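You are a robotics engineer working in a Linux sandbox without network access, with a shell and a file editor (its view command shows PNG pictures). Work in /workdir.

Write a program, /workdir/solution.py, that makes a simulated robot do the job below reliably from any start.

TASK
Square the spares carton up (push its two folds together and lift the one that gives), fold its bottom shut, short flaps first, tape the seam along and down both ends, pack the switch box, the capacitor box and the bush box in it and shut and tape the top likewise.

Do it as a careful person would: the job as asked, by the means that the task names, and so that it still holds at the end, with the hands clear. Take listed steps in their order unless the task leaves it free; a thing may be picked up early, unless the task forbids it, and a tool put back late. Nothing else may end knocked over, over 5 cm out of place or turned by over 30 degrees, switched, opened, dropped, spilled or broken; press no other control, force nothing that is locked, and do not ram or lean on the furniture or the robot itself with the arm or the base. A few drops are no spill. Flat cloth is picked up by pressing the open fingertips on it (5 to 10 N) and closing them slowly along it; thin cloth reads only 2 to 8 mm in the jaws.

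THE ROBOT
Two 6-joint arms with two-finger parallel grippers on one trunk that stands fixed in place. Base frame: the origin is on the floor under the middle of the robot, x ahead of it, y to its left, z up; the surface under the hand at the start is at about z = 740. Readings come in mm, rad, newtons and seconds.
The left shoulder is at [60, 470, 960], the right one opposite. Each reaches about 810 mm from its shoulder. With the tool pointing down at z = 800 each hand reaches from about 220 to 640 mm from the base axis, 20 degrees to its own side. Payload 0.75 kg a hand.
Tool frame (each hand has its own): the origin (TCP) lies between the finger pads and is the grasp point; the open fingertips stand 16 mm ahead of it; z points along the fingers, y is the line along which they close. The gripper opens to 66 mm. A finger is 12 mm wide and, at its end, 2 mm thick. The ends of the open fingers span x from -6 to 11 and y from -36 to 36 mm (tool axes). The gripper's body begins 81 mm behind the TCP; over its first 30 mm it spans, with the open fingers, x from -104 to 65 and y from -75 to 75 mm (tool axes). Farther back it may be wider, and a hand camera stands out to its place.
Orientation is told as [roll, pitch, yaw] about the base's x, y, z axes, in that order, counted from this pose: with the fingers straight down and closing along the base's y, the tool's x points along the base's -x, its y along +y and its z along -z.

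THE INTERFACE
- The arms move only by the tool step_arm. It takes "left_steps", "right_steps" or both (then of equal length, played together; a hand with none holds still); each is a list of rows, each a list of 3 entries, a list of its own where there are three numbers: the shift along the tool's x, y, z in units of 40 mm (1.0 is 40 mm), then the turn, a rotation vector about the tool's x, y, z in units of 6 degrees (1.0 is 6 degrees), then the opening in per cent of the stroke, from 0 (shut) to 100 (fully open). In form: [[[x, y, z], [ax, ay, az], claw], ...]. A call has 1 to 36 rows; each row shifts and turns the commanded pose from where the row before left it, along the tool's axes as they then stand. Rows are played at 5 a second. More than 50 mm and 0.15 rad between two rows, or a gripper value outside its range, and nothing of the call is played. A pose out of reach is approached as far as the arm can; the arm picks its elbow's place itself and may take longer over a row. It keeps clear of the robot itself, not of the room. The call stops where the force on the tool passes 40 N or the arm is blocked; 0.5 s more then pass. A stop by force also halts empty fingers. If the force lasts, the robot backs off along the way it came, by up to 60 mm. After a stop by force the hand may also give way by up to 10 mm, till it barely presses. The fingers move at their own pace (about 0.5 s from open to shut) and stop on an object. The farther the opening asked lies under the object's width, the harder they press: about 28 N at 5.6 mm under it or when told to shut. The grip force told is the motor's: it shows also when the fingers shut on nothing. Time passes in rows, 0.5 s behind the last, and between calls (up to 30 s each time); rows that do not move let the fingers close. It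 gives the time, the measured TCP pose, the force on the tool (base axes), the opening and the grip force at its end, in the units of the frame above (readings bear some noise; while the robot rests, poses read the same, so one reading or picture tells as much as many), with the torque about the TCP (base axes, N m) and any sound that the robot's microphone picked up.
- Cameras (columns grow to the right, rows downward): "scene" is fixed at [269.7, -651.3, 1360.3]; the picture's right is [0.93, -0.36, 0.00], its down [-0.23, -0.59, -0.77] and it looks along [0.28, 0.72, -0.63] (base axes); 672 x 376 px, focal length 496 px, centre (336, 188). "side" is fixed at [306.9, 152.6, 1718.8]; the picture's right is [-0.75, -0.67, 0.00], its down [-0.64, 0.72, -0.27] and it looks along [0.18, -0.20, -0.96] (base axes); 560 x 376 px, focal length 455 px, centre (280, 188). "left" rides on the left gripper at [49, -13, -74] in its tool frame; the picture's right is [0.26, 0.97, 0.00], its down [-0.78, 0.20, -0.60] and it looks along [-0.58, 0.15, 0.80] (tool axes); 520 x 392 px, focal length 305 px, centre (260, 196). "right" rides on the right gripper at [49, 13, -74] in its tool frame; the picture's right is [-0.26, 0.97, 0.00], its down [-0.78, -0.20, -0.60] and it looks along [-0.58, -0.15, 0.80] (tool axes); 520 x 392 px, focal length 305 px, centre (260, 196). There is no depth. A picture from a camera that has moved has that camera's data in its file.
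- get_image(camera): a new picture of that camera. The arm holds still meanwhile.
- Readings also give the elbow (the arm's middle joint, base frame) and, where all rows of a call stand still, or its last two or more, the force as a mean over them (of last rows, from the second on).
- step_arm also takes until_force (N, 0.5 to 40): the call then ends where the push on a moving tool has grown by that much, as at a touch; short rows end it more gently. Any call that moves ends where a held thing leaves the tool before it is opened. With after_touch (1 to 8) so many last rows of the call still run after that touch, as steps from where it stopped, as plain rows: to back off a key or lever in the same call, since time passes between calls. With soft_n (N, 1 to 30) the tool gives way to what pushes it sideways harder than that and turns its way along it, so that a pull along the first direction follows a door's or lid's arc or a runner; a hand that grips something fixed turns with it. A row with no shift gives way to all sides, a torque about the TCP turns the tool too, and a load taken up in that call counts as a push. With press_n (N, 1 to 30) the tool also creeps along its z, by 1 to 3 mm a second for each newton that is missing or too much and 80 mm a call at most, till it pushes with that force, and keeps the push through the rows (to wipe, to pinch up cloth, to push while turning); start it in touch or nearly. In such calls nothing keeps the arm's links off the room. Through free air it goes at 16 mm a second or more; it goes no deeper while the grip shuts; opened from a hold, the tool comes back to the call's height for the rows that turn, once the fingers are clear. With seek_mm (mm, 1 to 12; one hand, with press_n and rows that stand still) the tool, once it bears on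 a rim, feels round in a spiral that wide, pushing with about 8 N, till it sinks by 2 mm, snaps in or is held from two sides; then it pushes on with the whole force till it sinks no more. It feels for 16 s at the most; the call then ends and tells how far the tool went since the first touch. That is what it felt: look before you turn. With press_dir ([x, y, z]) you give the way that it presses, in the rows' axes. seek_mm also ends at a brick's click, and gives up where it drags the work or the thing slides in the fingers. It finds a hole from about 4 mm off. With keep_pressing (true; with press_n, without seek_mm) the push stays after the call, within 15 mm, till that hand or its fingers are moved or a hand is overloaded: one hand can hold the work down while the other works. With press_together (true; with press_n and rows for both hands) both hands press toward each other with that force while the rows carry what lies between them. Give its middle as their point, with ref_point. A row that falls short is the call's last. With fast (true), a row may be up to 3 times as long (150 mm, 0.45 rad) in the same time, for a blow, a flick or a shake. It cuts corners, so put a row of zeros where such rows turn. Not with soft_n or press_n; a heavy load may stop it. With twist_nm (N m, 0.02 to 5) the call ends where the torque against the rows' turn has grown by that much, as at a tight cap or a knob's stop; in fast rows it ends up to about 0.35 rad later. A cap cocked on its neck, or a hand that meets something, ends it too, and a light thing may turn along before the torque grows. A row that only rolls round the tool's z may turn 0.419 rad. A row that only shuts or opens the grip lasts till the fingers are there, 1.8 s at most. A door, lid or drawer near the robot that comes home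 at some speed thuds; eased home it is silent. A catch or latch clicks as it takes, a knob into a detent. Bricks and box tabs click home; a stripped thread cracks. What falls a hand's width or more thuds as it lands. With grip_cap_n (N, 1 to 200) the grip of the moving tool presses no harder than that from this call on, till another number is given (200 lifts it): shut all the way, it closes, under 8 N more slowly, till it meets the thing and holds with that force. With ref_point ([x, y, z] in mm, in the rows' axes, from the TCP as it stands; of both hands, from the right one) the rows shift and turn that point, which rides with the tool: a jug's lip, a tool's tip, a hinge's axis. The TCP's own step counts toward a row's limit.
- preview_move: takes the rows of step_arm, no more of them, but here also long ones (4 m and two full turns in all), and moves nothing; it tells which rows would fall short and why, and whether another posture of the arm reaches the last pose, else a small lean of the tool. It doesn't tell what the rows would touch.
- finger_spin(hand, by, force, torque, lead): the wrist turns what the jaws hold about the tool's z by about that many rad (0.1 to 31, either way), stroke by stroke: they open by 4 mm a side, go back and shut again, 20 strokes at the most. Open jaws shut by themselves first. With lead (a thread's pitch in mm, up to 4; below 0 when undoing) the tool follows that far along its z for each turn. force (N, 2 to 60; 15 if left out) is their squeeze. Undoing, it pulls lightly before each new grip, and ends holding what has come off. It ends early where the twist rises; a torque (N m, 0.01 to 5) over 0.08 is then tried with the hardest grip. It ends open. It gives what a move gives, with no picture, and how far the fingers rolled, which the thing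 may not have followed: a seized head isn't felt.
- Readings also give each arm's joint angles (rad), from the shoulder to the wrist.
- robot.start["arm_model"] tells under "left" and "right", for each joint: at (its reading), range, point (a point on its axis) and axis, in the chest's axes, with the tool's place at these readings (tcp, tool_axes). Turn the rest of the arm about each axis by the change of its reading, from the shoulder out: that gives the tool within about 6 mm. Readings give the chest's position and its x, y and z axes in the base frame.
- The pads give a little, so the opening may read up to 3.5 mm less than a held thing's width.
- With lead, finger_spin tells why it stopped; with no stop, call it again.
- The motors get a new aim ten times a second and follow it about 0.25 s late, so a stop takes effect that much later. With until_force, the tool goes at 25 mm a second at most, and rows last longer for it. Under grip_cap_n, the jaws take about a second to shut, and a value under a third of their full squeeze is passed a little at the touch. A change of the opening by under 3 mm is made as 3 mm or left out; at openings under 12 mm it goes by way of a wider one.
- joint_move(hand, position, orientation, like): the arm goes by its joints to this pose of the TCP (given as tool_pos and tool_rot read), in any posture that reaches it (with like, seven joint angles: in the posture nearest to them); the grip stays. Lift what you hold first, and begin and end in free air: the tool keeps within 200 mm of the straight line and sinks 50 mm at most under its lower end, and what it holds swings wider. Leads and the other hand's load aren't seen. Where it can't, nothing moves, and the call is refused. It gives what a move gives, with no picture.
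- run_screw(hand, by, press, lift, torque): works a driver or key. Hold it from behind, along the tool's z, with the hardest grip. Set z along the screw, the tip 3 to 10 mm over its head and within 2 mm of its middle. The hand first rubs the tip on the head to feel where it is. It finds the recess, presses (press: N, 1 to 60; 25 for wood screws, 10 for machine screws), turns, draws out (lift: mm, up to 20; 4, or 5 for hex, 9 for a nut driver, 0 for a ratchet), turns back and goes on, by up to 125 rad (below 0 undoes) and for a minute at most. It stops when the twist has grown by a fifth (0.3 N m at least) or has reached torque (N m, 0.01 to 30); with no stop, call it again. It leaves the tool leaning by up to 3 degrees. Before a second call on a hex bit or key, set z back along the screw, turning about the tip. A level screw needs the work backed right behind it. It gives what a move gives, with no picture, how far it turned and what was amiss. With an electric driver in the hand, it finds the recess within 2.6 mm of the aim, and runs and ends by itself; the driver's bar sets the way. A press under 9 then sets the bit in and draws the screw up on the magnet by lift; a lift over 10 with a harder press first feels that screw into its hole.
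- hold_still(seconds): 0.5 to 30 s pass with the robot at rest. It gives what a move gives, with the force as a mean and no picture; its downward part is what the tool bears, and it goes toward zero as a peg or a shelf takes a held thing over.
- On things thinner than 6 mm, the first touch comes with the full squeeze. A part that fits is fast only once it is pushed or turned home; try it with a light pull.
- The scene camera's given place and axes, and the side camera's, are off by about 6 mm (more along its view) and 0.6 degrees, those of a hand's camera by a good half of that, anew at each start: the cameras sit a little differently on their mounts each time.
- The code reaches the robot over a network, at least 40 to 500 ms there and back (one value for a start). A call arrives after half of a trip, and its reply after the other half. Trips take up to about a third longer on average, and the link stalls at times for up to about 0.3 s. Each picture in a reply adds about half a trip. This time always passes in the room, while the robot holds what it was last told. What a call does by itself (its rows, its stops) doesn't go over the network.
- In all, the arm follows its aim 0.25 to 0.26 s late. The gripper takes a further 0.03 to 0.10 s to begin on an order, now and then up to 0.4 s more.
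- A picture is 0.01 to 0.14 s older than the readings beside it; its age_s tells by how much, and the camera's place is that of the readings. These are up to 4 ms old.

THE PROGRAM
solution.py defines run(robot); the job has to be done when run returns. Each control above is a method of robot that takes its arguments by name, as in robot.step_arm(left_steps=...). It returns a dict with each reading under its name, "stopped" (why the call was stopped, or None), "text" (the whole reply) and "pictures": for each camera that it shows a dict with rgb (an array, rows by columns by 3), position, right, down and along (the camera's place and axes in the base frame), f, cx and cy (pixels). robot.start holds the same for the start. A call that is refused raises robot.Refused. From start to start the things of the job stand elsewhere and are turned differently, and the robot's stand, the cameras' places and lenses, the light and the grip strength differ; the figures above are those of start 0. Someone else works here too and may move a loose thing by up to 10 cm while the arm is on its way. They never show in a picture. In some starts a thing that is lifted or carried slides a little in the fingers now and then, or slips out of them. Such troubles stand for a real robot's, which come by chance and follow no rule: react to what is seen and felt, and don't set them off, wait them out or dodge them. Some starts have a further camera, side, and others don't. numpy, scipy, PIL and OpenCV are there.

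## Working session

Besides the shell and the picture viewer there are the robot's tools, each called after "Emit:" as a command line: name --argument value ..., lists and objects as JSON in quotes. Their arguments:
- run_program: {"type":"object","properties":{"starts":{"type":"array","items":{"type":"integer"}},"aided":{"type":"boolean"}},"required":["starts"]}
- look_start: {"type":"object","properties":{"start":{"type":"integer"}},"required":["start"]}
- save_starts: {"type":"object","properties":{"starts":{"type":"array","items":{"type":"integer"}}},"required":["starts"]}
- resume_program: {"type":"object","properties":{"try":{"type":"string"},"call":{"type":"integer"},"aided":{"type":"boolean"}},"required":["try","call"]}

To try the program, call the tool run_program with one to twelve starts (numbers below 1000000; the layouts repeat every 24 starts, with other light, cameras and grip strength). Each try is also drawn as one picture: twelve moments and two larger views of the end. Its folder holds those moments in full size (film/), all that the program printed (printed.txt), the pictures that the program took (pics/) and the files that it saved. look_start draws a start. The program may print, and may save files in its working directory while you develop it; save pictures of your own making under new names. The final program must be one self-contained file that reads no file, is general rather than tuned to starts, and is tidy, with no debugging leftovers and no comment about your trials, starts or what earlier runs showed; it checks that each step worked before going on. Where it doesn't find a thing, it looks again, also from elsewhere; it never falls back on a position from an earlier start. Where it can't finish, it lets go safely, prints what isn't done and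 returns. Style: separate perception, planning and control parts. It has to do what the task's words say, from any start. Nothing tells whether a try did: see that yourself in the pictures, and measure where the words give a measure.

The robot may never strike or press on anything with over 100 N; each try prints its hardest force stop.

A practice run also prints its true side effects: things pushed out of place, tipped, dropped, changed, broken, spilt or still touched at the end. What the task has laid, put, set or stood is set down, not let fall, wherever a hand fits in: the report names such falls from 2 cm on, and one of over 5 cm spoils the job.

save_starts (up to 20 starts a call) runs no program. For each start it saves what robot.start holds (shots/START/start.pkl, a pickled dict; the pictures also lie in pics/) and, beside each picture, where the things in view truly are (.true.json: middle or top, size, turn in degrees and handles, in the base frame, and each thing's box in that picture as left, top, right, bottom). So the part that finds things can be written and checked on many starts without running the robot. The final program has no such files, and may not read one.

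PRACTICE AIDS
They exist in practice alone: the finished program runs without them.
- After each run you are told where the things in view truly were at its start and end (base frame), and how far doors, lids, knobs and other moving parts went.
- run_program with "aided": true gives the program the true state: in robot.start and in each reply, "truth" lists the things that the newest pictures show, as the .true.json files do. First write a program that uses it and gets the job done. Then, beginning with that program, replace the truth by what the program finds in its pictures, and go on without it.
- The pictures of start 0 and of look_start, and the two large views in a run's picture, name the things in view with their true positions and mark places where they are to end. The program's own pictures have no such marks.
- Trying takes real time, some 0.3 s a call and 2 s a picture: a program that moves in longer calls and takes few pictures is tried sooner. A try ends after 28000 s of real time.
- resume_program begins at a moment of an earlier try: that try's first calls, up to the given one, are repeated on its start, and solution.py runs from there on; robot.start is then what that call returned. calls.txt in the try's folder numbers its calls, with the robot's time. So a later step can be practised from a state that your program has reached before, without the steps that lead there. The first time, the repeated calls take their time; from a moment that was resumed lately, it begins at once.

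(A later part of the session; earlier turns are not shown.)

```bash
cd /workdir; cat src/p7_eyes.py src/p7b_scene.py src/p9b_run.py
```

```text
class Eyes:
    """Takes pictures from suitable places and keeps the calibration."""

    SURVEY = [(0.60, 0.71, 0.85, 0.70, 1.77, 0.62), (0.26, 0.34, 2.01, 1.62, 0.77, 1.71),
              (0.26, -0.04, 2.34, 1.09, 1.19, -0.36), (1.49, 0.11, 2.09, -0.96, 1.25, -0.25),
              (1.33, 0.10, 2.39, -2.22, 0.59, -1.78), (0.64, 0.72, 0.79, -0.06, 1.46, -2.56),
              (0.60, 0.74, 0.97, 0.12, 1.49, -1.69)]

    def __init__(self, control, pictures):
        self.control, self.calibration = control, None
        self.fixed = {name: vec(*picture["position"]) for name, picture in pictures.items() if name not in control.hands}

    def view(self, camera):
        view = View(camera, self.control.picture(camera), self.control.hands.get(camera))
        return view.correct(self.calibration.errors(camera)) if self.calibration else view

    def views(self, hands=("left", "right")):
        return [self.view(camera) for camera in (*self.fixed, *hands)]

    def viewpoints(self, hand, target, toward):
        """Poses from which the hand sees the target, with their costs and the balls that cover the arm there.

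        Those are cheap that look from `toward` and hide little from the fixed cameras."""
        spots = target + [(x, y, 0) for x in (-90, 0, 90) for y in (-130, 0, 130)]
        options = []
        for azimuth, (lean, distance) in product((0, 30, 55, -25, -45), ((0, 330), (15, 380), (28, 430))):
            R = turn(Z, hand.side * azimuth) @ leaning(hand.side, lean)
            p = target - R @ ((CAMERA_PLACE + distance * CAMERA_AIM) * (1, hand.side, 1))
            q = hand.arm.postures(p, R)[0]
            centres, radii = hand.balls(q)
            clearance = min((distance_to(block, centres) - radii).min() for block in self.control.obstacles())
            if hand.arm.room(q) < 0.1 or clearance < 20:
                continue
            cost = 0.001 * abs(azimuth - 20) + 0.004 * lean + 5 * toward @ R @ CAMERA_AIM
            for name, place in self.fixed.items():
                rays = (spots - place) / np.linalg.norm(spots - place, axis=1)[:, None]
                aside = np.linalg.norm(np.cross(rays[:, None], centres - place), axis=2) - radii
                cost += (1 if name == "scene" else 0.4) * (aside.min(axis=1) < 15).mean()
            options.append((cost, Goal(p, R, FULL_GAP), centres, radii))
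        if not options:
            raise Trouble("there is no place to look from")
        return sorted(options, key=lambda option: option[0])

    def look_at(self, target, choice=0, toward=np.zeros(3)):
        """With both hands; the left one is rather on the side of `toward`, the right one opposite."""
        def cost(pair):
            (cost_a, _, *balls_a), (cost_b, _, *balls_b) = pair
            return cost_a + cost_b + max(35 - apart(*balls_a, *balls_b), 0)

        options = [self.viewpoints(hand, target, hand.side * toward) for hand in self.control.hands.values()]
        pair = min(product(*[each[min(choice, len(each) // 2):] for each in options]), key=cost)
        self.control.swing({name: option[1] for name, option in zip(self.control.hands, pair)})
        return self.views()

    def look_down(self, targets):
        """Each of these hands from above at its own target."""
        self.control.swing({name: self.viewpoints(self.control.hands[name], target, Z)[0][1]
                            for name, target in targets.items()})
        return self.views(targets)

    def survey(self):
        """Calibrates arms and cameras on the table top. Gives the pictures that show its middle and its sides."""
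        views = []
        for joints in self.SURVEY:
            self.control.swing({name: Goal(*hand.arm.pose(vec(*joints)), FULL_GAP)
                                for name, hand in self.control.hands.items()}, rest=3)
            views += [self.view(name) for name in self.control.hands]
        sides = self.look_down({"left": vec(450, 270, TABLE), "right": vec(450, -350, TABLE)})
        middle = self.look_at(vec(430, -40, TABLE))
        calibration = Calibration(views + sides[-2:] + middle)
        calibration.solve(any_level, (20, 8, 3, 1.5, 1, 0.7))
        if calibration.solve(FlatCarton.find(views + middle).level, (1.5, 1, 0.7, 0.7)) > 1.5:
            raise Trouble("the pictures do not agree with each other")
        self.calibration = calibration
        for name, hand in self.control.hands.items():
            hand.calibrate(calibration.errors(name)[6:])
        return middle, [view.correct(calibration.errors(view.camera)) for view in sides]
class Scene:
    """What is known of the things on the table, and the looks that keep it known."""

    ROOM = [block_between((245, -900, 700), (1000, 900, TABLE)), block_between((-400, -900, 700), (160, 900, 835)),
            block_between((615, -250, 700), (1000, 200, 1005))]
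    SEARCH_PLACES = (vec(450, 270, TABLE), vec(400, 120, TABLE), vec(480, 400, TABLE))

    def __init__(self, control, eyes):
        self.control, self.eyes = control, eyes
        self.flat = self.carton = self.gun = self.held = self.tray = None
        self.outcomes, self.boxes, self.packed, self.taped = [], {}, [], False

    def obstacles(self):
        things = filter(None, (*self.boxes.values(), self.tray, not self.held and self.gun))
        return self.ROOM + [thing.block() for thing in things] + (self.carton.blocks() if self.carton else [])

    def clearance(self, goals):
        """The least gap between the hands at these goals and the things beside the carton."""
        gun, gaps = (self.gun.at(np.array([centre for centre, _ in Gun.BALLS])), vec(*[r for _, r in Gun.BALLS])), []
        for name, goal in goals.items():
            hand = self.control.hands[name]
            centres, radii = hand.balls(hand.arm.postures(goal.p, goal.R)[0], goal.gap)
            gaps += [(distance_to(thing.block(), centres) - radii).min() for thing in (self.tray, *self.boxes.values())]
            gaps.append(apart(centres, radii, *gun))
        return min(gaps)

    def survey(self):
        middle, sides = self.eyes.survey()
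        self.flat = FlatCarton.find(middle)
        if self.flat.likeness < 0.68:
            self.look()
        self.gun = self.search("the tape gun", Gun.find, "right", sides, vec(450, -350, TABLE), 300)
        for kind in BOXES:
            self.boxes[kind] = self.search("the " + kind.name, partial(Box.find, kind), "left", sides,
                                           vec(450, 250, TABLE + 4), 300)
        self.tray = Box.tray_under(self.boxes.values())

    def search(self, name, find, hand, views, around, reach):
        """Finds a thing in these views, or else looks for it from other places."""
        thing = find(views, around, reach)
        for place in (around, *(place * (1, self.control.hands[hand].side, 1) for place in self.SEARCH_PLACES)):
            if thing.likeness < 0.14:
                thing = find(self.eyes.look_down({hand: place}), place, 300)
        if thing.likeness < 0.14:
            raise Trouble(name + " is not to be found")
        return thing

    def expect(self, *cartons):
        """The carton is about to become one of these, unless it stays as it is."""
        self.outcomes = [*cartons, self.carton] if self.carton else list(cartons)

    def done(self):
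        self.carton = self.outcomes[0]

    def look(self):
        """Finds the carton afresh, and sees whether a shut end is taped all along."""
        guesses = self.outcomes or ([self.carton] if self.carton else [])
        target = guesses[0].centre if guesses else self.flat.middle
        toward = guesses[0].u if guesses and guesses[0].sealed else np.zeros(3)
        for choice in (0, 3, 7):
            views = self.eyes.look_at(target, choice, toward)
            if self.flat and (flat := FlatCarton.find(views)).likeness > 0.68:
                self.flat, self.carton, self.outcomes = flat, None, []
                return
            if guesses and (carton := Carton.find(views, guesses)).likeness > 0.14:
                self.flat, self.carton, self.outcomes = None, carton, []
                if carton.shear < 22:
                    self.flat, self.carton = FlatCarton(*carton.centre[:2], carton.yaw), None
                self.taped = carton.sealed and (self.taped or not carton.bare_spots(views))
                return
        raise Trouble("the carton is not to be seen as it should be")

    def confirm_flat(self):
        seen = FlatCarton.find(self.eyes.views())
        if seen.likeness > 0.6 and np.linalg.norm(seen.middle - self.flat.middle) + 3 * abs(seen.yaw - self.flat.yaw) > 9:
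            raise Mishap("the carton was moved")

    def confirm_carton(self):
        views, carton = self.eyes.views(), self.carton
        if likeness(carton, views) < 0.18:
            seen = Carton.find(views, [carton], flaps=False)
            if seen.offset(carton.x, carton.y, carton.yaw) > 9 and merit(seen, views) > merit(carton, views) + 12:
                raise Mishap("the carton was moved")

    def confirm_gun(self):
        before, place = self.gun, self.control.right.p
        self.gun = self.search("the tape gun", Gun.find, "right", self.eyes.views(["right"]), before.at(Gun.ROLL), 140)
        if np.linalg.norm(self.gun.at(Gun.GRIP) - before.at(Gun.GRIP)) + np.linalg.norm(self.control.right.p - place) > 15:
            raise Mishap("the tape gun was moved")

    def confirm_box(self, kind):
        before, place = self.boxes[kind], self.control.left.p
        self.boxes[kind] = box = self.search("the " + kind.name, partial(Box.find, kind), "left",
                                             self.eyes.views(["left"]), before.top - kind.size[2] * Z, 120)
        if np.linalg.norm(box.top - before.top) + np.linalg.norm(self.control.left.p - place) > 12:
            raise Mishap(f"the {kind.name} was moved")

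    def confirm_packed(self, kind):
        box = Box.find(kind, self.eyes.views(["left"]), self.carton.place + 6 * Z, 110)
        if box.likeness < 0.1 or not self.carton.holds(box):
            raise Mishap(f"the {kind.name} is not in the carton")
        del self.boxes[kind]
        self.packed.append(box)

    def hold(self, held):
        self.held, self.control.right.load = held, held.load() if held else Load()

    def measure_grip(self):
        """Sees how the gun sits in the hand."""
        hand = self.control.right
        gun = self.held.moved(hand.p, hand.R).pried(np.zeros(3))
        gun = gun.fitted(self.eyes.views(), (8, 3, 6, 4, 6, 5), (10, 7, 5, 3, 2, 1.5))
        if gun.likeness < 0.14:
            raise Mishap("the tape gun has shifted in the hand")
        self.hold(gun.pried(np.zeros(3), -1).within(hand.p, hand.R))
# ---------------------------------------------------------------------------
# The job: look, choose the step that the carton's state calls for, do it, look again.
# ---------------------------------------------------------------------------

TRIES = 5


def next_step(scene, worker):
    """The name of what is to be done next and the work that does it, or None when all is done."""
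    carton = scene.carton
    if scene.flat:
        place = flat_place(scene)
        if np.linalg.norm(scene.flat.middle - place) + 3 * abs(scene.flat.yaw) > 18:
            return "draw the flat carton near", partial(worker.drag_flat, place)
        return "open the carton", worker.open_flat
    if carton.lying:
        if carton.shear < 85:
            return "square the carton", worker.crease_walls
        return "stand the carton up", worker.stand_up
    if scene.taped:
        if carton.closed:
            return None
        if carton.offset(*TIPPING_POSE) > 25:
            return "turn the carton to face the robot", partial(worker.slide, TIPPING_POSE)
        return "lay the carton over", worker.lay_down
    if carton.closed and scene.boxes:
        if max(carton.flaps[2:]) > -35:
            return "spread the long flaps", partial(worker.spread, True)
        if max(carton.flaps[:2]) > -35:
            return "spread the short flaps", partial(worker.spread, False)
        kind = next(iter(scene.boxes))
        return "pack the " + kind.name, partial(worker.pack, kind)
    if max(carton.flaps[2:]) < 25 and min(carton.flaps[:2]) < 74:
        return "fold the short flaps", worker.fold_shorts
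    if min(carton.flaps[2:]) < 40:
        return "fold the long flaps", worker.fold_longs
    if carton.offset(*TAPING_POSE) > 18:
        return "turn the carton for taping", partial(worker.slide, TAPING_POSE)
    return "tape the seam", worker.tape


def left_undone(scene):
    carton, undone = scene.carton, []
    if not carton or carton.shear < 80:
        undone.append("squaring the carton")
    if not (carton and (carton.closed or scene.taped)):
        undone.append("shutting and taping the bottom")
    undone += [f"packing the {kind.name}" for kind in BOXES if kind not in [box.kind for box in scene.packed]]
    if not (carton and carton.closed and scene.taped):
        undone.append("shutting and taping the top")
    return undone


def work_through(scene, worker):
    tries = Counter()
    while step := next_step(scene, worker):
        name, work = step
        key = name, bool(scene.carton and scene.carton.closed)
        tries[key] += 1
        if tries[key] > TRIES:
            raise Trouble(f"could not {name}")
        print(name)
        try:
            work()
        except Mishap as mishap:
            print("  cut short:", mishap)
            worker.withdraw()
        scene.look()


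def run(robot):
    control = Control(robot)
    scene = Scene(control, Eyes(control, robot.start["pictures"]))
    worker = Worker(control, scene)
    control.obstacles = scene.obstacles
    try:
        scene.survey()
        work_through(scene, worker)
        print("done")
    except (Trouble, robot.Refused) as trouble:
        print(f"stopped: {trouble}. Not done: {'; '.join(left_undone(scene))}")
        with suppress(Trouble, robot.Refused):
            worker.withdraw()
```

```bash
cd /workdir; cat src/p5_carton.py src/p6_things.py src/p4_flat.py
```

```text
Panel = namedtuple("Panel", "name corner across out")


class Carton:
    """The opened carton, lying with its working end toward the robot or standing with that end up.

    u runs along the seam, to the left at yaw 0, and v across it, away from the robot. `shear` is the angle between
    long and short walls. `flaps` are the working end's (left, right, far, near), 0 straight and 90 shut.
    `closed` tells that the other end is shut.
    """

    HALF_LONG, HALF_SHORT, HALF_HEIGHT = 111.5, 76.5, 48.0
    SHORT_FLAP, LONG_FLAP, SHORT_DROP = 75.0, 75.0, 4.0

    def __init__(self, x, y, yaw, lying, closed, shear=90.0, flaps=(0, 0, 0, 0), likeness=1.0):
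        self.x, self.y, self.yaw, self.lying, self.closed = x, y, yaw, lying, closed
        self.shear, self.flaps, self.likeness = shear, tuple(flaps), likeness
        self.place = vec(x, y, TABLE)
        self.u, self.v = vec(-sin(yaw), cos(yaw), 0), vec(cos(yaw), sin(yaw), 0)
        self.end, upright = (-self.v, Z) if lying else (Z, self.v)
        self.across = upright * sin(shear) - self.u * cos(shear)
        if lying:
            self.centre = self.place + 2 * Z + self.HALF_SHORT * self.across
        else:
            self.centre = self.place + self.standing_height(closed) * Z
        self.top = self.centre + self.HALF_HEIGHT * self.end

    @classmethod
    def standing_height(cls, closed):
        return cls.HALF_HEIGHT + (2 if closed else cls.LONG_FLAP + 0.5)

    def but(self, **changes):
        names = ("x", "y", "yaw", "lying", "closed", "shear", "flaps", "likeness")
        return Carton(**{name: getattr(self, name) for name in names} | changes)

    @cached_property
    def panels(self):
        """Walls and flaps, each with a corner and its two sides from there."""
        long, short = self.HALF_LONG * self.u, self.HALF_SHORT * self.across
        panels = []
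        for i, (offset, half) in enumerate(((long, short), (-long, short), (short, long), (-short, long))):
            middle, inward = self.centre + offset, unit(np.cross(half, self.end))
            inward *= -np.sign(inward @ offset)
            drop, length = (self.SHORT_DROP, self.SHORT_FLAP) if i < 2 else (0, self.LONG_FLAP)
            rise, inset = (self.HALF_HEIGHT - drop) * self.end, half - 4 * unit(half)
            panels.append(Panel(("wall", i), middle - half - rise, 2 * half, 2 * rise))
            for name, sense, angle in (("flap", 1, self.flaps[i]), ("foot", -1, 90 * self.closed)):
                panels.append(Panel((name, i), middle - inset + sense * rise, 2 * inset,
                                    length * (sense * cos(angle) * self.end + sin(angle) * inward)))
        return panels

    def blocks(self):
        return [Block(corner + (across + out) / 2, axes(np.cross(across, out), x=across),
                      vec(np.linalg.norm(across) / 2, np.linalg.norm(out) / 2, 1.5))
                for _, corner, across, out in self.panels]

    def offset(self, x, y, yaw):
        """How far its corners are at most from where they would be in that pose."""
        return np.hypot(self.x - x, self.y - y) + 135 * abs(np.radians(self.yaw - yaw))

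    def holds(self, box):
        return (np.abs([self.u, self.v] @ (box.top - self.place)) < (110, 75)).all() and box.top[2] < self.top[2]

    @property
    def sealed(self):
        return bool(min(self.flaps) == 90)

    @cached_property
    def wires(self):
        """Points on the edges, their directions there, and the faces that may hide them."""
        segments = []
        for (part, i), corner, across, out in self.panels:
            sides = [(corner, out), (corner + across, out)]
            if part == "wall":
                segments += [(corner, across), (corner + out, across)] + sides * (i < 2)
            elif part == "flap" and self.sealed:
                segments += sides * (i >= 2)
            elif part == "flap" or not self.closed:
                segments += [(corner + out, across)] + sides
        return *outline(np.array(segments), 12), np.array([panel[1:] for panel in self.panels])

    def edges(self, eye):
        points, tangents, faces = self.wires
        return points, tangents, unhidden(points, eye, faces)

    def free_flaps(self):
        """Those that can be seen and can move."""
        return () if self.lying or self.sealed else (2, 3) if max(self.flaps[2:]) > 30 else (2, 3, 0, 1)

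    def fitted(self, views, slacks, flaps=()):
        def made(values):
            return self.but(x=values[0], y=values[1], yaw=values[2], shear=values[3], flaps=values[4:])

        doubts = [10, 10, 5, 0 if self.closed or self.sealed else 4] + [6 * (i in flaps) for i in range(4)]
        return fitted(made, vec(self.x, self.y, self.yaw, self.shear, *self.flaps), doubts, views, slacks)

    def with_best_flap(self, i, views):
        """A flap that the pictures don't show is left as it was expected."""
        options = [self.but(flaps=self.flaps[:i] + (angle,) + self.flaps[i + 1:]) for angle in range(-75, 90, 6)]
        best = max(options, key=lambda option: merit(option, views))
        return best if merit(best, views) > merit(self, views) + 4 else self

    @staticmethod
    def find(views, guesses, flaps=True):
        """The carton that the pictures show, about as in one of the guesses but maybe shifted and turned."""
        rough = list(guesses)
        for guess in guesses:
            turned = [guess.but(yaw=guess.yaw + yaw) for yaw in range(-30, 31, 6)]
            rough += [carton.but(x=carton.x + x, y=carton.y + y) for carton, (x, y, _) in placings(turned, views, 125, 7, 2)]
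        carton = max((carton.fitted(views, (7, 5, 3.5, 2.5)) for carton in rough), key=lambda found: merit(found, views))
        free = carton.free_flaps() if flaps else ()
        for i in free:
            carton = carton.with_best_flap(i, views)
        carton = carton.fitted(views, (4, 3, 2, 2), free)
        return carton.but(likeness=likeness(carton, views))

    def bare_spots(self, views):
        """How many spots along the seam and down both ends are seen to lack tape, which is redder than the card."""
        spots = [(self.top + along * self.u + 2 * Z, Z) for along in range(-100, 101, 20)]
        spots += [(self.top + side * 113 * self.u - depth * Z, side * self.u) for side in (1, -1) for depth in (12, 28)]
        bare = 0
        for spot, normal in spots:
            points, contrasts = spot + np.outer((-14, -8, 8, 14, -44, -36, 36, 44), self.v), []
            for view in views:
                if unit(view.place - spot) @ normal > 0.3 and view.shows(points).all():
                    columns, rows = np.round(view.project(points)).astype(int).T
                    red, _, blue = cv2.blur(view.rgb, (3, 3))[rows, columns].T + 8.0
                    contrasts.append(np.median(np.log(red / blue)[:4]) - np.median(np.log(red / blue)[4:]))
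            bare += bool(contrasts) and max(contrasts) < 0.2
        return bare
Kind = namedtuple("Kind", "name size hues saturation")
BOXES = (Kind("switch box", (80, 46, 36), (95, 175), 0.3), Kind("capacitor box", (70, 42, 34), (200, 245), 0.45),
         Kind("bush box", (60, 40, 30), (37, 62), 0.55))
TRAY = Kind("tray", (270, 130, 12), None, None)


class Box:
    """A small box that stands upright: the middle of its top, and the bearing of its long side."""

    def __init__(self, kind, top, yaw, likeness=1.0):
        self.kind, self.top, self.yaw, self.likeness = kind, top, yaw, likeness

    @classmethod
    def tray_under(cls, boxes):
        places = np.array([box.top[:2] for box in boxes])
        row = np.linalg.svd(places - places.mean(axis=0))[2][0]
        return cls(TRAY, vec(*places.mean(axis=0), TABLE + TRAY.size[2]), bearing(row))

    def block(self):
        return Block(self.top - self.kind.size[2] / 2 * Z, turn(Z, self.yaw), vec(*self.kind.size) / 2 + 3)

    def edges(self, eye):
        sides = (turn(Z, self.yaw) * self.kind.size * (1, 1, -1)).T
        corner, segments, faces = self.top - (sides[0] + sides[1]) / 2, [], []
        for run, a, b in (np.roll(sides, i, axis=0) for i in range(3)):
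            segments += [(corner + start, run) for start in (0, a, b, a + b)]
            faces += [(corner + start, a, b) for start in (0, run)]
        points, tangents = outline(np.array(segments), 5)
        return points, tangents, unhidden(points, eye, np.array(faces))

    @classmethod
    def find(cls, kind, views, around, reach):
        """The box of that kind that stands at the level of `around`, within reach of it."""
        def silhouette(view):
            mask = cv2.morphologyEx(np.uint8(view.coloured(kind.hues, kind.saturation)), cv2.MORPH_CLOSE, np.ones((3, 3)))
            for contour in cv2.findContours(mask, cv2.RETR_EXTERNAL, cv2.CHAIN_APPROX_SIMPLE)[0]:
                cv2.fillConvexPoly(mask, cv2.convexHull(contour), 1)
            return mask

        def made(values):
            return cls(kind, values[:3], values[3])

        (length, width, height), (x, y) = kind.size, grid(66, 48)
        marks = (np.abs(x) < length / 2 + 3) & (np.abs(y) < width / 2 + 3)
        place, _, alike = best_match(views, silhouette, marks, around + height / 2 * Z, reach, range(0, 180, 15), 3)
        rough = placings([cls(kind, place + height / 2 * Z, yaw) for yaw in range(0, 180, 8)], views, 14, 2.5, 3)
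        box = max((fitted(made, np.r_[box.top + shift, box.yaw], (8, 8, 1.5, 10), views, (3, 2, 2)) for box, shift in rough),
                  key=lambda box: merit(box, views, 1.5))
        box.likeness = min(likeness(box, views), alike / 2)
        return box


class Gun:
    """The tape gun. Its origin is the roller's middle; x runs from the handle to it, z along it, y to the blade."""

    ROLL, HANDLE = vec(-105, 60, 0), vec(-233, 33.5, 0)
    GRIP, MASS_CENTRE = vec(-187, 33.5, -8), vec(-115, 40, 0)
    LYING_HEIGHT, WEIGHT, GIVE = TABLE + 29, 3.8, 0.0053
    BALLS = ((ROLL, 60), (vec(-20, 10, 0), 38), (vec(-60, 15, 0), 35), (vec(-235, 33, 0), 24), (vec(-280, 33, 0), 24))

    def __init__(self, origin, frame, likeness=1.0):
        self.origin, self.frame, self.likeness = origin, frame, likeness

    def at(self, points):
        return self.origin + points @ self.frame.T

    def moved(self, p, R):
        """This gun, given in the axes of a hand that is at this pose, in the base's."""
        return Gun(p + R @ self.origin, R @ self.frame, self.likeness)

    def within(self, p, R):
        """This gun in the axes of a hand that is at this pose."""
        return Gun(R.T @ (self.origin - p), R.T @ self.frame, self.likeness)

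    def pried(self, push, sense=1):
        """The gun as it yields in the jaws to its weight and the roller's push; with sense -1, before it does."""
        grip, axis = self.at(self.GRIP), self.frame[:, 2]
        torque = np.cross(push, self.origin - grip) + np.cross(self.WEIGHT * Z, self.at(self.MASS_CENTRE) - grip)
        R = turn(axis, sense * self.GIVE * (torque @ axis))
        return Gun(grip + R @ (self.origin - grip), R @ self.frame, self.likeness)

    def block(self):
        return Block(self.at(vec(-141, 50.5, 0)), self.frame, vec(154, 63, 29))

    def load(self):
        return Load([(*self.at(centre), radius) for centre, radius in self.BALLS], self.WEIGHT,
                    self.at(self.MASS_CENTRE), self.origin)

    def edges(self, eye):
        """The rims of the roll, its hub and the roller, and the outlines of the roll and the rounded handle."""
        eye, parts = (eye - self.origin) @ self.frame, []
        for centre, radius, face, count in ((self.ROLL, 53.8, 24, 48), (self.ROLL, 53.8, -24, 48),
                                            (self.ROLL, 37.6, 24.4, 36), (np.zeros(3), 12, 24, 8)):
            angles = np.arange(count) * 360 / count
            out = np.column_stack([cos(angles), sin(angles), np.zeros(count)])
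            points = centre + radius * out + face * Z
            facing = (0 < face < eye[2]) | (((eye - points) * out).sum(axis=1) > 0) & (radius > 50)
            parts.append((points, np.cross(Z, out), facing))
        for centre, half, rounding, run, count in ((self.ROLL, vec(0, 0, 22), 53.8, Z, 7),
                                                   (self.HANDLE, vec(54, 4.8, 10.9), 5.7, X, 24)):
            for sense in (1, -1):
                middle = centre
                for _ in range(3):
                    sight = (eye - middle) * (1 - run)
                    slant = np.clip(rounding / np.linalg.norm(sight), 0, 1)
                    out = slant * unit(sight) + sense * np.sqrt(1 - slant ** 2) * unit(np.cross(run, sight))
                    middle = centre + np.sign(out) * half * (1 - run)
                points = middle + rounding * out + np.linspace(-1, 1, count)[:, None] * half * run
                parts.append((points, np.tile(run, (count, 1)), np.ones(count, bool)))
        points, tangents, facing = map(np.concatenate, zip(*parts))
        return self.at(points), tangents @ self.frame.T, facing

    def fitted(self, views, doubts, slacks):
        """Doubts: of the shifts along its axes, and of its turns about them at the grip."""
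        def made(values):
            frame = self.frame @ from_rotvec(np.radians(values[3:]))
            return Gun(self.at(self.GRIP + values[:3]) - frame @ self.GRIP, frame)

        gun = fitted(made, np.zeros(6), doubts, views, slacks)
        gun.likeness = likeness(gun, views)
        return gun

    @classmethod
    def find(cls, views, around, reach):
        """The gun that lies on the table, by its red hub and handle."""
        x, y = grid(210, 62)
        marks = (np.hypot(x, y) < 37) | (x > -189) & (x < -67) & (np.abs(y + 26.5) < 12)
        hub, yaw, alike = best_match(views, lambda view: view.coloured((-20, 15), 0.4), marks,
                                     vec(*around[:2], cls.LYING_HEIGHT + 20), reach, range(-180, 180, 4), 3)
        frame = turn(Z, yaw)
        gun = cls(hub - 20 * Z - frame @ cls.ROLL, frame).fitted(views, (10, 10, 0, 0, 0, 5), (6, 4, 3, 2, 2))
        gun.likeness = min(gun.likeness, alike / 2)
        return gun
def darkness(view):
    """How much darker than their brown surroundings the pixels are: print and slots."""
    smooth = cv2.GaussianBlur(view.rgb, (0, 0), 0.7)
    ground = cv2.morphologyEx(smooth, cv2.MORPH_CLOSE, np.ones((15, 15))).astype(np.float32) + 1
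    brown = (ground[..., 2] < 0.8 * ground[..., 0]) & (ground[..., 1] > 0.6 * ground[..., 0])
    return np.clip(3 * (1 - smooth[..., 0] / ground[..., 0]), 0, 1.5) * brown


class FlatCarton:
    """The flat carton: its middle and its yaw, which is 0 when the folds lie left and right."""

    HALF_LENGTH, HALF_WIDTH, FACE = 185.0, 123.0, TABLE + 10.5
    MARKS = [((48, 123), (32.5, 37.5), 1.0), ((-123, -48), (32.5, 37.5), 1.0),
             ((-5.5, 27.5), (-148, -2), 0.65), ((-25.5, -17), (-138, -11), 0.3)]

    def __init__(self, x, y, yaw, likeness=1.0):
        self.middle, self.yaw, self.likeness = vec(x, y, TABLE), yaw, likeness

    def level(self, places):
        """Expected height over the table at these places, and its doubt."""
        local = np.abs((places - self.middle) @ turn(Z, self.yaw))[:, :2]
        outside = (local - (self.HALF_WIDTH, self.HALF_LENGTH)).max(axis=1)
        return np.where(outside < 5, 9.0, 0.0), np.select([outside < -12, outside < 20], [3, 10], 0.2)

    @classmethod
    def find(cls, views):
        x, y = grid(120, 180)
        marks = sum(shade * (x > x0) * (x < x1) * (y > y0) * (y < y1) for (x0, x1), (y0, y1), shade in cls.MARKS)
        place, yaw, _ = best_match(views, darkness, marks, vec(450, -25, cls.FACE), 180, np.arange(-60, 61, 3.0), 3)
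        place, yaw, alike = best_match(views, darkness, marks, place, 8, yaw + np.arange(-3, 3.1, 0.3), 1)
        return cls(*place[:2], yaw, alike)
```

```bash
cd /workdir; cat src/p8_plans.py src/p3b_fit.py
```

```text
# ---------------------------------------------------------------------------
# Planning: the goals of the hands for each piece of work.
# ---------------------------------------------------------------------------

FOLDING_POSE, TAPING_POSE, TIPPING_POSE = (365, -15, 13), (386, -108, 55), (415, -25, 0)
LYING_PLACE = vec(460, -25, TABLE)


def both(goal_of_side):
    return {name: goal_of_side(side) for name, side in SIDES}


def path(*steps):
    return {name: [step[name] for step in steps] for name in steps[0]}


def edgewise(side, lean):
    """Fingers down and one behind the other along y, the hand leaning to its own side."""
    return axes(vec(0, -side * sin(lean), -cos(lean)), x=-X)


def attitude(carton, lean_u, lean_v, camera):
    """Fingers down, the hand leaning toward u and v, with its camera at that angle from u toward v."""
    return axes(-Z - carton.u * tan(lean_u) - carton.v * tan(lean_v),
                x=carton.u * cos(camera) + carton.v * sin(camera))


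def flat_place(scene):
    """Where the flat carton leaves room for the fingers at both folds."""
    def merit(place):
        room = scene.clearance(at_folds(place + 198 * Y, place - 198 * Y, 0, (16, 12)))
        return min(room, 14) - 0.04 * np.linalg.norm(place[:2] - (400, -32))

    return max((vec(x, y, TABLE) for x in (376, 388, 400, 412) for y in range(-80, -7, 8)), key=merit)


def opening_place(scene):
    """Where the carton is to lie once it is opened: as far from the tape gun as leaves room for the left hand."""
    def merit(place):
        room = scene.clearance({"left": at_left_fold(Carton(*place[:2], 0, True, False), 12)})
        return min(room, 12) + 0.05 * place[1]

    return max((vec(453, y, TABLE) for y in range(-105, -39, 5)), key=merit)


def on_flat(flat, place, share, height, force=0):
    """Both hands on the flat carton, that share of the way to a place."""
    A, middle = turn(Z, flat.yaw * (1 - share)), flat.middle + (place - flat.middle) * share
    return both(lambda side: at_tip(middle + A @ vec(0, side * 125, height), A @ leaning(side, 4),
                                    FULL_GAP, -force * Z))


def at_folds(left, right, force, leans, down=3):
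    """The fingertips at the two folds, pushing them together; the left ones also bear on the table."""
    push = force * unit(left - right)
    return {"left": at_tip(left, leaning(1, leans[0]), FULL_GAP, -push * (1, 1, 0) - down * Z),
            "right": at_tip(right, leaning(-1, leans[1]), 44, push)}


def over_corner(carton, shear, forward=0, down=0, off=0, up=0):
    """The open right jaws astride the lying carton's upper right corner, as it is at that shear."""
    lean = np.interp(shear, (60, 100, 120), (20, 9, 0))
    corner = carton.place - (110 + 150 * cos(shear)) * carton.u + (6 + 150 * sin(shear)) * Z
    middle = corner + (67 - off - 34 * cos(lean)) * carton.u + (3 + up - 34 * sin(lean)) * Z
    return at_tip(middle, turn(Z, carton.yaw) @ edgewise(-1, lean), FULL_GAP, forward * carton.u - down * Z)


def at_left_fold(carton, off=0, up=0, force=0, lean=50):
    """The shut left fingers as a stop for the lying carton's lower left corner."""
    return at_tip(carton.place + (113 + off) * carton.u + (3 + up) * Z, turn(Z, carton.yaw) @ edgewise(1, lean),
                  0, -force * (Z + carton.u))


def by_short_flaps(centre, yaw, tip, gap, back=0, force=0):
    """Both hands at the short flaps of a carton that is tipped up from lying by that angle."""
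    A = turn(Z, yaw) @ turn(Y, tip)
    R = axes(A @ vec(cos(12), 0, -sin(12)), y=A[:, 1])
    return both(lambda side: Goal(centre + A @ vec(-90, side * Carton.HALF_LONG, 30) - back * R[:, 2], R,
                                  gap, force * Z))


def by_end_walls(centre, yaw, tip, force=0, off=0):
    """The fingertips square on the end walls of a carton that is tipped over from standing by that angle."""
    A = turn(Z, yaw) @ turn(Y, tip)
    spot, u = centre + A @ vec(-45, 0, 14), A[:, 1]
    return both(lambda side: at_tip(spot + side * u * (113 + off), axes(-side * u, x=A @ turn(Y, -65) @ -Z), 26,
                                    -side * u * force + 0.6 * Z * (force > 0)))


def at_end_edges(carton, force=0, off=0, up=0):
    """The open jaws astride the standing carton's two end edges, the outer pads pressing on them."""
    def goal(side):
        R, out = turn(Z, carton.yaw) @ edgewise(side, 27), side * carton.u
        pad = carton.top + (113 + off) * out + (up - 3) * Z
        return at_tip(pad + 15 * R[:, 2] + 33 * (Z * sin(27) - out * cos(27)), R, FULL_GAP, -force * out)

    return both(goal)


def on_flap(carton, long, side, angle, radius, along, force, off, R):
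    """Shut fingers at a flap: a force above 0 folds it in, one below 0 out."""
    out, hinge_axis = (side * carton.v, carton.u) if long else (side * carton.u, carton.v)
    hinge = carton.top + (out * Carton.HALF_SHORT if long else out * Carton.HALF_LONG - Carton.SHORT_DROP * Z)
    inward = -out * cos(angle) - Z * sin(angle)
    spot = hinge + radius * (Z * cos(angle) - out * sin(angle)) + along * hinge_axis - off * inward
    return at_tip(spot, R, 0, force * inward)


def spreading(carton, long):
    """From above the open end, down between two facing flaps and out over the walls."""
    leans, along = ({1: 32, -1: -30}, 12) if long else ({1: 20, -1: -15}, 0)
    return [both(lambda side: on_flap(carton, long, side, angle, radius, side * along, force, -3,
                                      attitude(carton, leans[side], 0, 90 + 90 * side)))
            for angle, radius, force in ((14, 110, 0), (22, 58, 0), (0, 56, -1), (-30, 56, -3),
                                         (-60, 56, -5), (-96, 56, -7))]


def behind_flap(start):
    """Angle, radius and force on the way from above to the back of a flap that stands at this angle."""
    return [(0.5 * start - 13, 125, 0), (start - 14, 94, 0), (start - 19, 69, 0), (start / 2 - 8, 60, 1)]


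def folding_shorts(carton):
    """Both short flaps in, and as far past shut as they go, so that they spring back to nearly shut."""
    def goal(side, angle, radius, force):
        R = axes(-Z - side * carton.u * tan(15) + carton.v * tan(20), x=-side * carton.u * cos(50) - carton.v * sin(50))
        return on_flap(carton, False, side, angle, radius, 28, force, 4, R)

    stations = behind_flap(min(*carton.flaps[:2], 0)) + [
        (0, 54, 3), (30, 52, 5), (60, 52, 6), (90, 52, 6), (105, 52, 6), (120, 52, 7), (135, 52, 8), (138, 52, 9)]
    return [both(lambda side: goal(side, *station)) for station in stations]


def folding_longs(carton):
    """Both long flaps in, over the edges of the short ones, and down."""
    def goal(side, out, angle, radius, force):
        R = attitude(carton, 40, out - 6, 180) if side > 0 else attitude(carton, -30, -out, 0)
        return on_flap(carton, True, side, angle, radius, side * np.clip(angle - 45, 0, 30) * 0.6, force, 2, R)

    start = min(*carton.flaps[2:], 0)
    stations = behind_flap(start) + [(0, 62, 3), (14, 62, 6), (24, 62, 8), (32, 62, 9), (40, 62, 9),
                                     (48, 62, 7), (60, 60, 7), (75, 56, 7), (92, 50, 9)]
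    return [both(lambda side: goal(side, -start * np.interp(i, (2, 4), (0.3, 0)), *station))
            for i, station in enumerate(stations)]


def on_long_flaps(carton, along, height, force=0):
    """The open left hand across the seam, a finger on each long flap."""
    return at_tip(carton.top + along * carton.u + height * Z, attitude(carton, 35, 0, 0), FULL_GAP, -force * Z)


def beside_seam(carton, out, height, force=0):
    """Both left fingertips on the far flap, out of the tape gun's way."""
    return at_tip(carton.top + 22 * carton.u + (54 + out) * carton.v + height * Z, attitude(carton, 28, 40, -122), 40,
                  force * (0.15 * carton.v + 0.1 * carton.u - Z))


def gun_in_hand(slope):
    """The gun in the axes of a hand that grips its handle with the fingers at that slope to it."""
    return Gun(np.zeros(3), np.eye(3)).within(Gun.GRIP, axes(vec(cos(slope), 0, -sin(slope)), y=-Y))


def holding(held, gun, gap=0, push=np.zeros(3)):
    """The hand's goal that brings the held gun to the given place."""
    R = gun.frame @ held.frame.T
    return Goal(gun.origin - R @ held.origin, R, gap, push)


def over_handle(gun, roll, up, pitch, gap, back=0):
    """The hand above its grip on the lying gun, rolled about the handle and pitched toward the roller's end."""
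    p, R = holding(gun_in_hand(56), gun)[:2]
    R = turn(gun.frame[:, 0], roll) @ turn(gun.frame[:, 1], -pitch) @ R
    return Goal(p + (up + 0.25 * abs(roll)) * Z - back * gun.frame[:, 0], R, gap)


def handle_roll(hand, gun):
    """The least roll about the handle that leaves the wrist room while the gun is taken or laid down."""
    def merit(roll):
        goals = [over_handle(gun, roll, up, pitch, 0, back) for up, pitch, back in ((0, 0, 0), (45, 14, 25), (95, 26, 30))]
        return min(hand.posture(goals)[0], 0.12) - 0.002 * abs(roll)

    return max((0, -5, 5, -10, 10), key=merit)


def rolling(carton, held, along, height, lean, forward=0, up=0):
    """The roller on the seam's line, with the handle leaning ahead by that angle."""
    x, y = -carton.u * sin(lean) - Z * cos(lean), -carton.u * cos(lean) + Z * sin(lean)
    gun = Gun(carton.top + along * carton.u + height * Z, np.column_stack([x, y, np.cross(x, y)]))
    push = forward * carton.u + up * Z
    return holding(held, gun.pried(push, -1), 0, push)


def above_box(box, height, gap):
    R = axes(-Z, x=turn(Z, wrap(box.yaw + 115, 180) - 115) @ X)
    return Goal(box.top + (height - 3) * Z, R, gap)


def in_carton(carton, kind, height, gap=None):
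    """The left hand with a box at its place in the carton, leaning away from the end wall."""
    along, roll = ((0, 4), (56, -10), (-54, 14))[BOXES.index(kind)]
    p = carton.place + along * carton.u - 14 * carton.v + (6 + kind.size[2] + height) * Z
    return Goal(p + carton.u * roll * max(height - 30, 0) / 70, axes(-Z - carton.u * tan(roll), x=-carton.v), gap)
# ---------------------------------------------------------------------------
# Perception: laying models over the pictures. A model's `edges(eye)` gives
# points on its edges, their directions there, and which of them face the eye.
# ---------------------------------------------------------------------------

def outline(segments, spacing):
    """Points along straight edges, each given by its start and its run, and the edges' directions there."""
    starts, runs = np.swapaxes(segments, 0, 1)
    lengths = np.linalg.norm(runs, axis=1)
    counts = np.maximum(lengths / spacing + 0.57, 1).astype(int)
    which = np.repeat(np.arange(len(counts)), counts)
    shares = (np.arange(len(which)) - (np.cumsum(counts) - counts)[which] + 0.5) / counts[which]
    return starts[which] + shares[:, None] * runs[which], (runs / lengths[:, None])[which]


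def unhidden(points, eye, faces):
    """Which points are seen from `eye` past the faces, each given by a corner and its two sides."""
    corners, across, out = np.swapaxes(faces, 0, 1)
    inverse = np.linalg.inv(np.stack([across, out, np.cross(across, out)], axis=2))
    start = np.einsum("fij,nfj->nfi", inverse, points[:, None] - corners)
    step = np.einsum("fij,nj->nfi", inverse, (eye - points) / np.linalg.norm(eye - points, axis=1)[:, None])
    distance = -start[..., 2] / (step[..., 2] + 1e-15)
    hit = start[..., :2] + distance[..., None] * step[..., :2]
    return ~((distance > 2.5) & (np.abs(hit - 0.5) < 0.5).all(axis=2)).any(axis=1)


def visible(thing, view):
    points, tangents, facing = thing.edges(view.place)
    return points[facing], tangents[facing]


def evidence(thing, views, slack):
    """The summed evidence for the thing's edges, and the number of points at which they should be seen."""
    edges = [(view, *visible(thing, view)) for view in views]
    return np.sum([(view.support(points, tangents, slack)[0], view.shows(points).sum())
                   for view, points, tangents in edges], axis=0)


def likeness(thing, views):
    found, expected = evidence(thing, views, 1.5)
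    return found / (expected + 10)


def merit(thing, views, slack=3.5):
    """Compares shapes that differ: an edge that should be seen and isn't counts against one."""
    return evidence(thing, views, slack) @ (1, -0.11)


def placings(things, views, reach, slack, count):
    """The best few of these things, each with the level shift within `reach` that suits it."""
    steps = np.arange(-(reach // (1.4 * slack)), reach // (1.4 * slack) + 1) * 1.4 * slack
    shifts = np.array([(x, y, 0) for x in steps for y in steps if np.hypot(x, y) < reach + slack])
    scores = np.array([sum(view.support(*(part[::2] for part in visible(thing, view)), slack, shifts)
                           for view in views) for thing in things])
    best = []
    for _ in range(count):
        i, j = np.unravel_index(scores.argmax(), scores.shape)
        best.append((things[i], shifts[j]))
        scores[:, np.linalg.norm(shifts - shifts[j], axis=1) < 3 * slack] = -np.inf
    return best


def fitted(make, start, doubts, views, slacks):
    """The thing that is made from values near `start`, by their doubts, and whose edges lie on those in the pictures."""
    steps = np.diag(doubts)[np.array(doubts) > 0]
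    change = np.zeros(len(steps))
    for slack in slacks:
        thing, *variants = (make(start + (change + step) @ steps) for step in 0.01 * np.eye(len(steps) + 1)[:, 1:])
        found = []
        for view in views:
            points, tangents, facing = thing.edges(view.place)
            normals, off, sure = view.nearest_edges(points, tangents, slack)
            slopes = [((view.project(variant.edges(view.place)[0]) - view.project(points)) * normals).sum(axis=1) / 0.01
                      for variant in variants]
            found.append(np.column_stack([off, sure ** 2 * (1 if view.arm else 0.5), *slopes])[facing])
        (off, sure), J = np.split(np.vstack(found).T, [2])
        step = np.zeros(len(steps))
        for _ in range(5):
            weighted = J * sure / (1 + ((off - step @ J) / (0.6 * slack)) ** 2) / (4 + 2 * slack ** 2)
            step = np.linalg.solve(weighted @ J.T + np.eye(len(steps)), weighted @ off - change)
        change += step
    return make(start + change @ steps)


def best_match(views, image_of, marks, around, reach, yaws, step):
    """Lays the views on the level of `around` and slides the marks (a pixel a mm) over them: place, yaw, likeness."""
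    half = int(reach + np.hypot(*marks.shape) / 2)
    steps, total, weights = np.arange(-half, half + 1, dtype=np.float32), 0, 0.02
    for view in views:
        image, seen = view.mapped(np.float32(image_of(view)), around - half * (X + Y), X, Y, (len(steps),) * 2)
        x, y, height = np.float32(view.place - around)
        weight = seen / (1 + ((steps - x) ** 2 + (steps[:, None] - y) ** 2) / height ** 2) ** 2
        total, weights = total + image * weight, weights + weight
    marks, chart = (cv2.GaussianBlur(np.float32(image), (0, 0), step + 0.5) for image in (marks, total / weights))
    marks = cv2.resize(marks, None, fx=1 / step, fy=1 / step, interpolation=cv2.INTER_AREA)
    margin, best = reach // step, (around, 0, -1)
    size = np.array(marks.shape[::-1]) + 2 * margin
    for yaw in yaws:
        A = turn(Z, yaw)[:2, :2] * step
        window = cv2.warpAffine(chart, np.column_stack([A, half - A @ (size - 1) / 2]), size.tolist(),
                                flags=cv2.INTER_LINEAR | cv2.WARP_INVERSE_MAP)
        alike = np.minimum(cv2.matchTemplate(window, marks, cv2.TM_CCOEFF_NORMED),
                           cv2.matchTemplate(window, marks, cv2.TM_CCOEFF) * 4 / (marks.var() * marks.size))
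        _, top, _, at = cv2.minMaxLoc(alike)
        if top > best[2]:
            best = (around + np.r_[A @ (np.array(at) - margin), 0], yaw, top)
    return best


def grid(half_x, half_y):
    return np.meshgrid(np.arange(2 * half_x) - half_x + 0.5, np.arange(2 * half_y) - half_y + 0.5)
```

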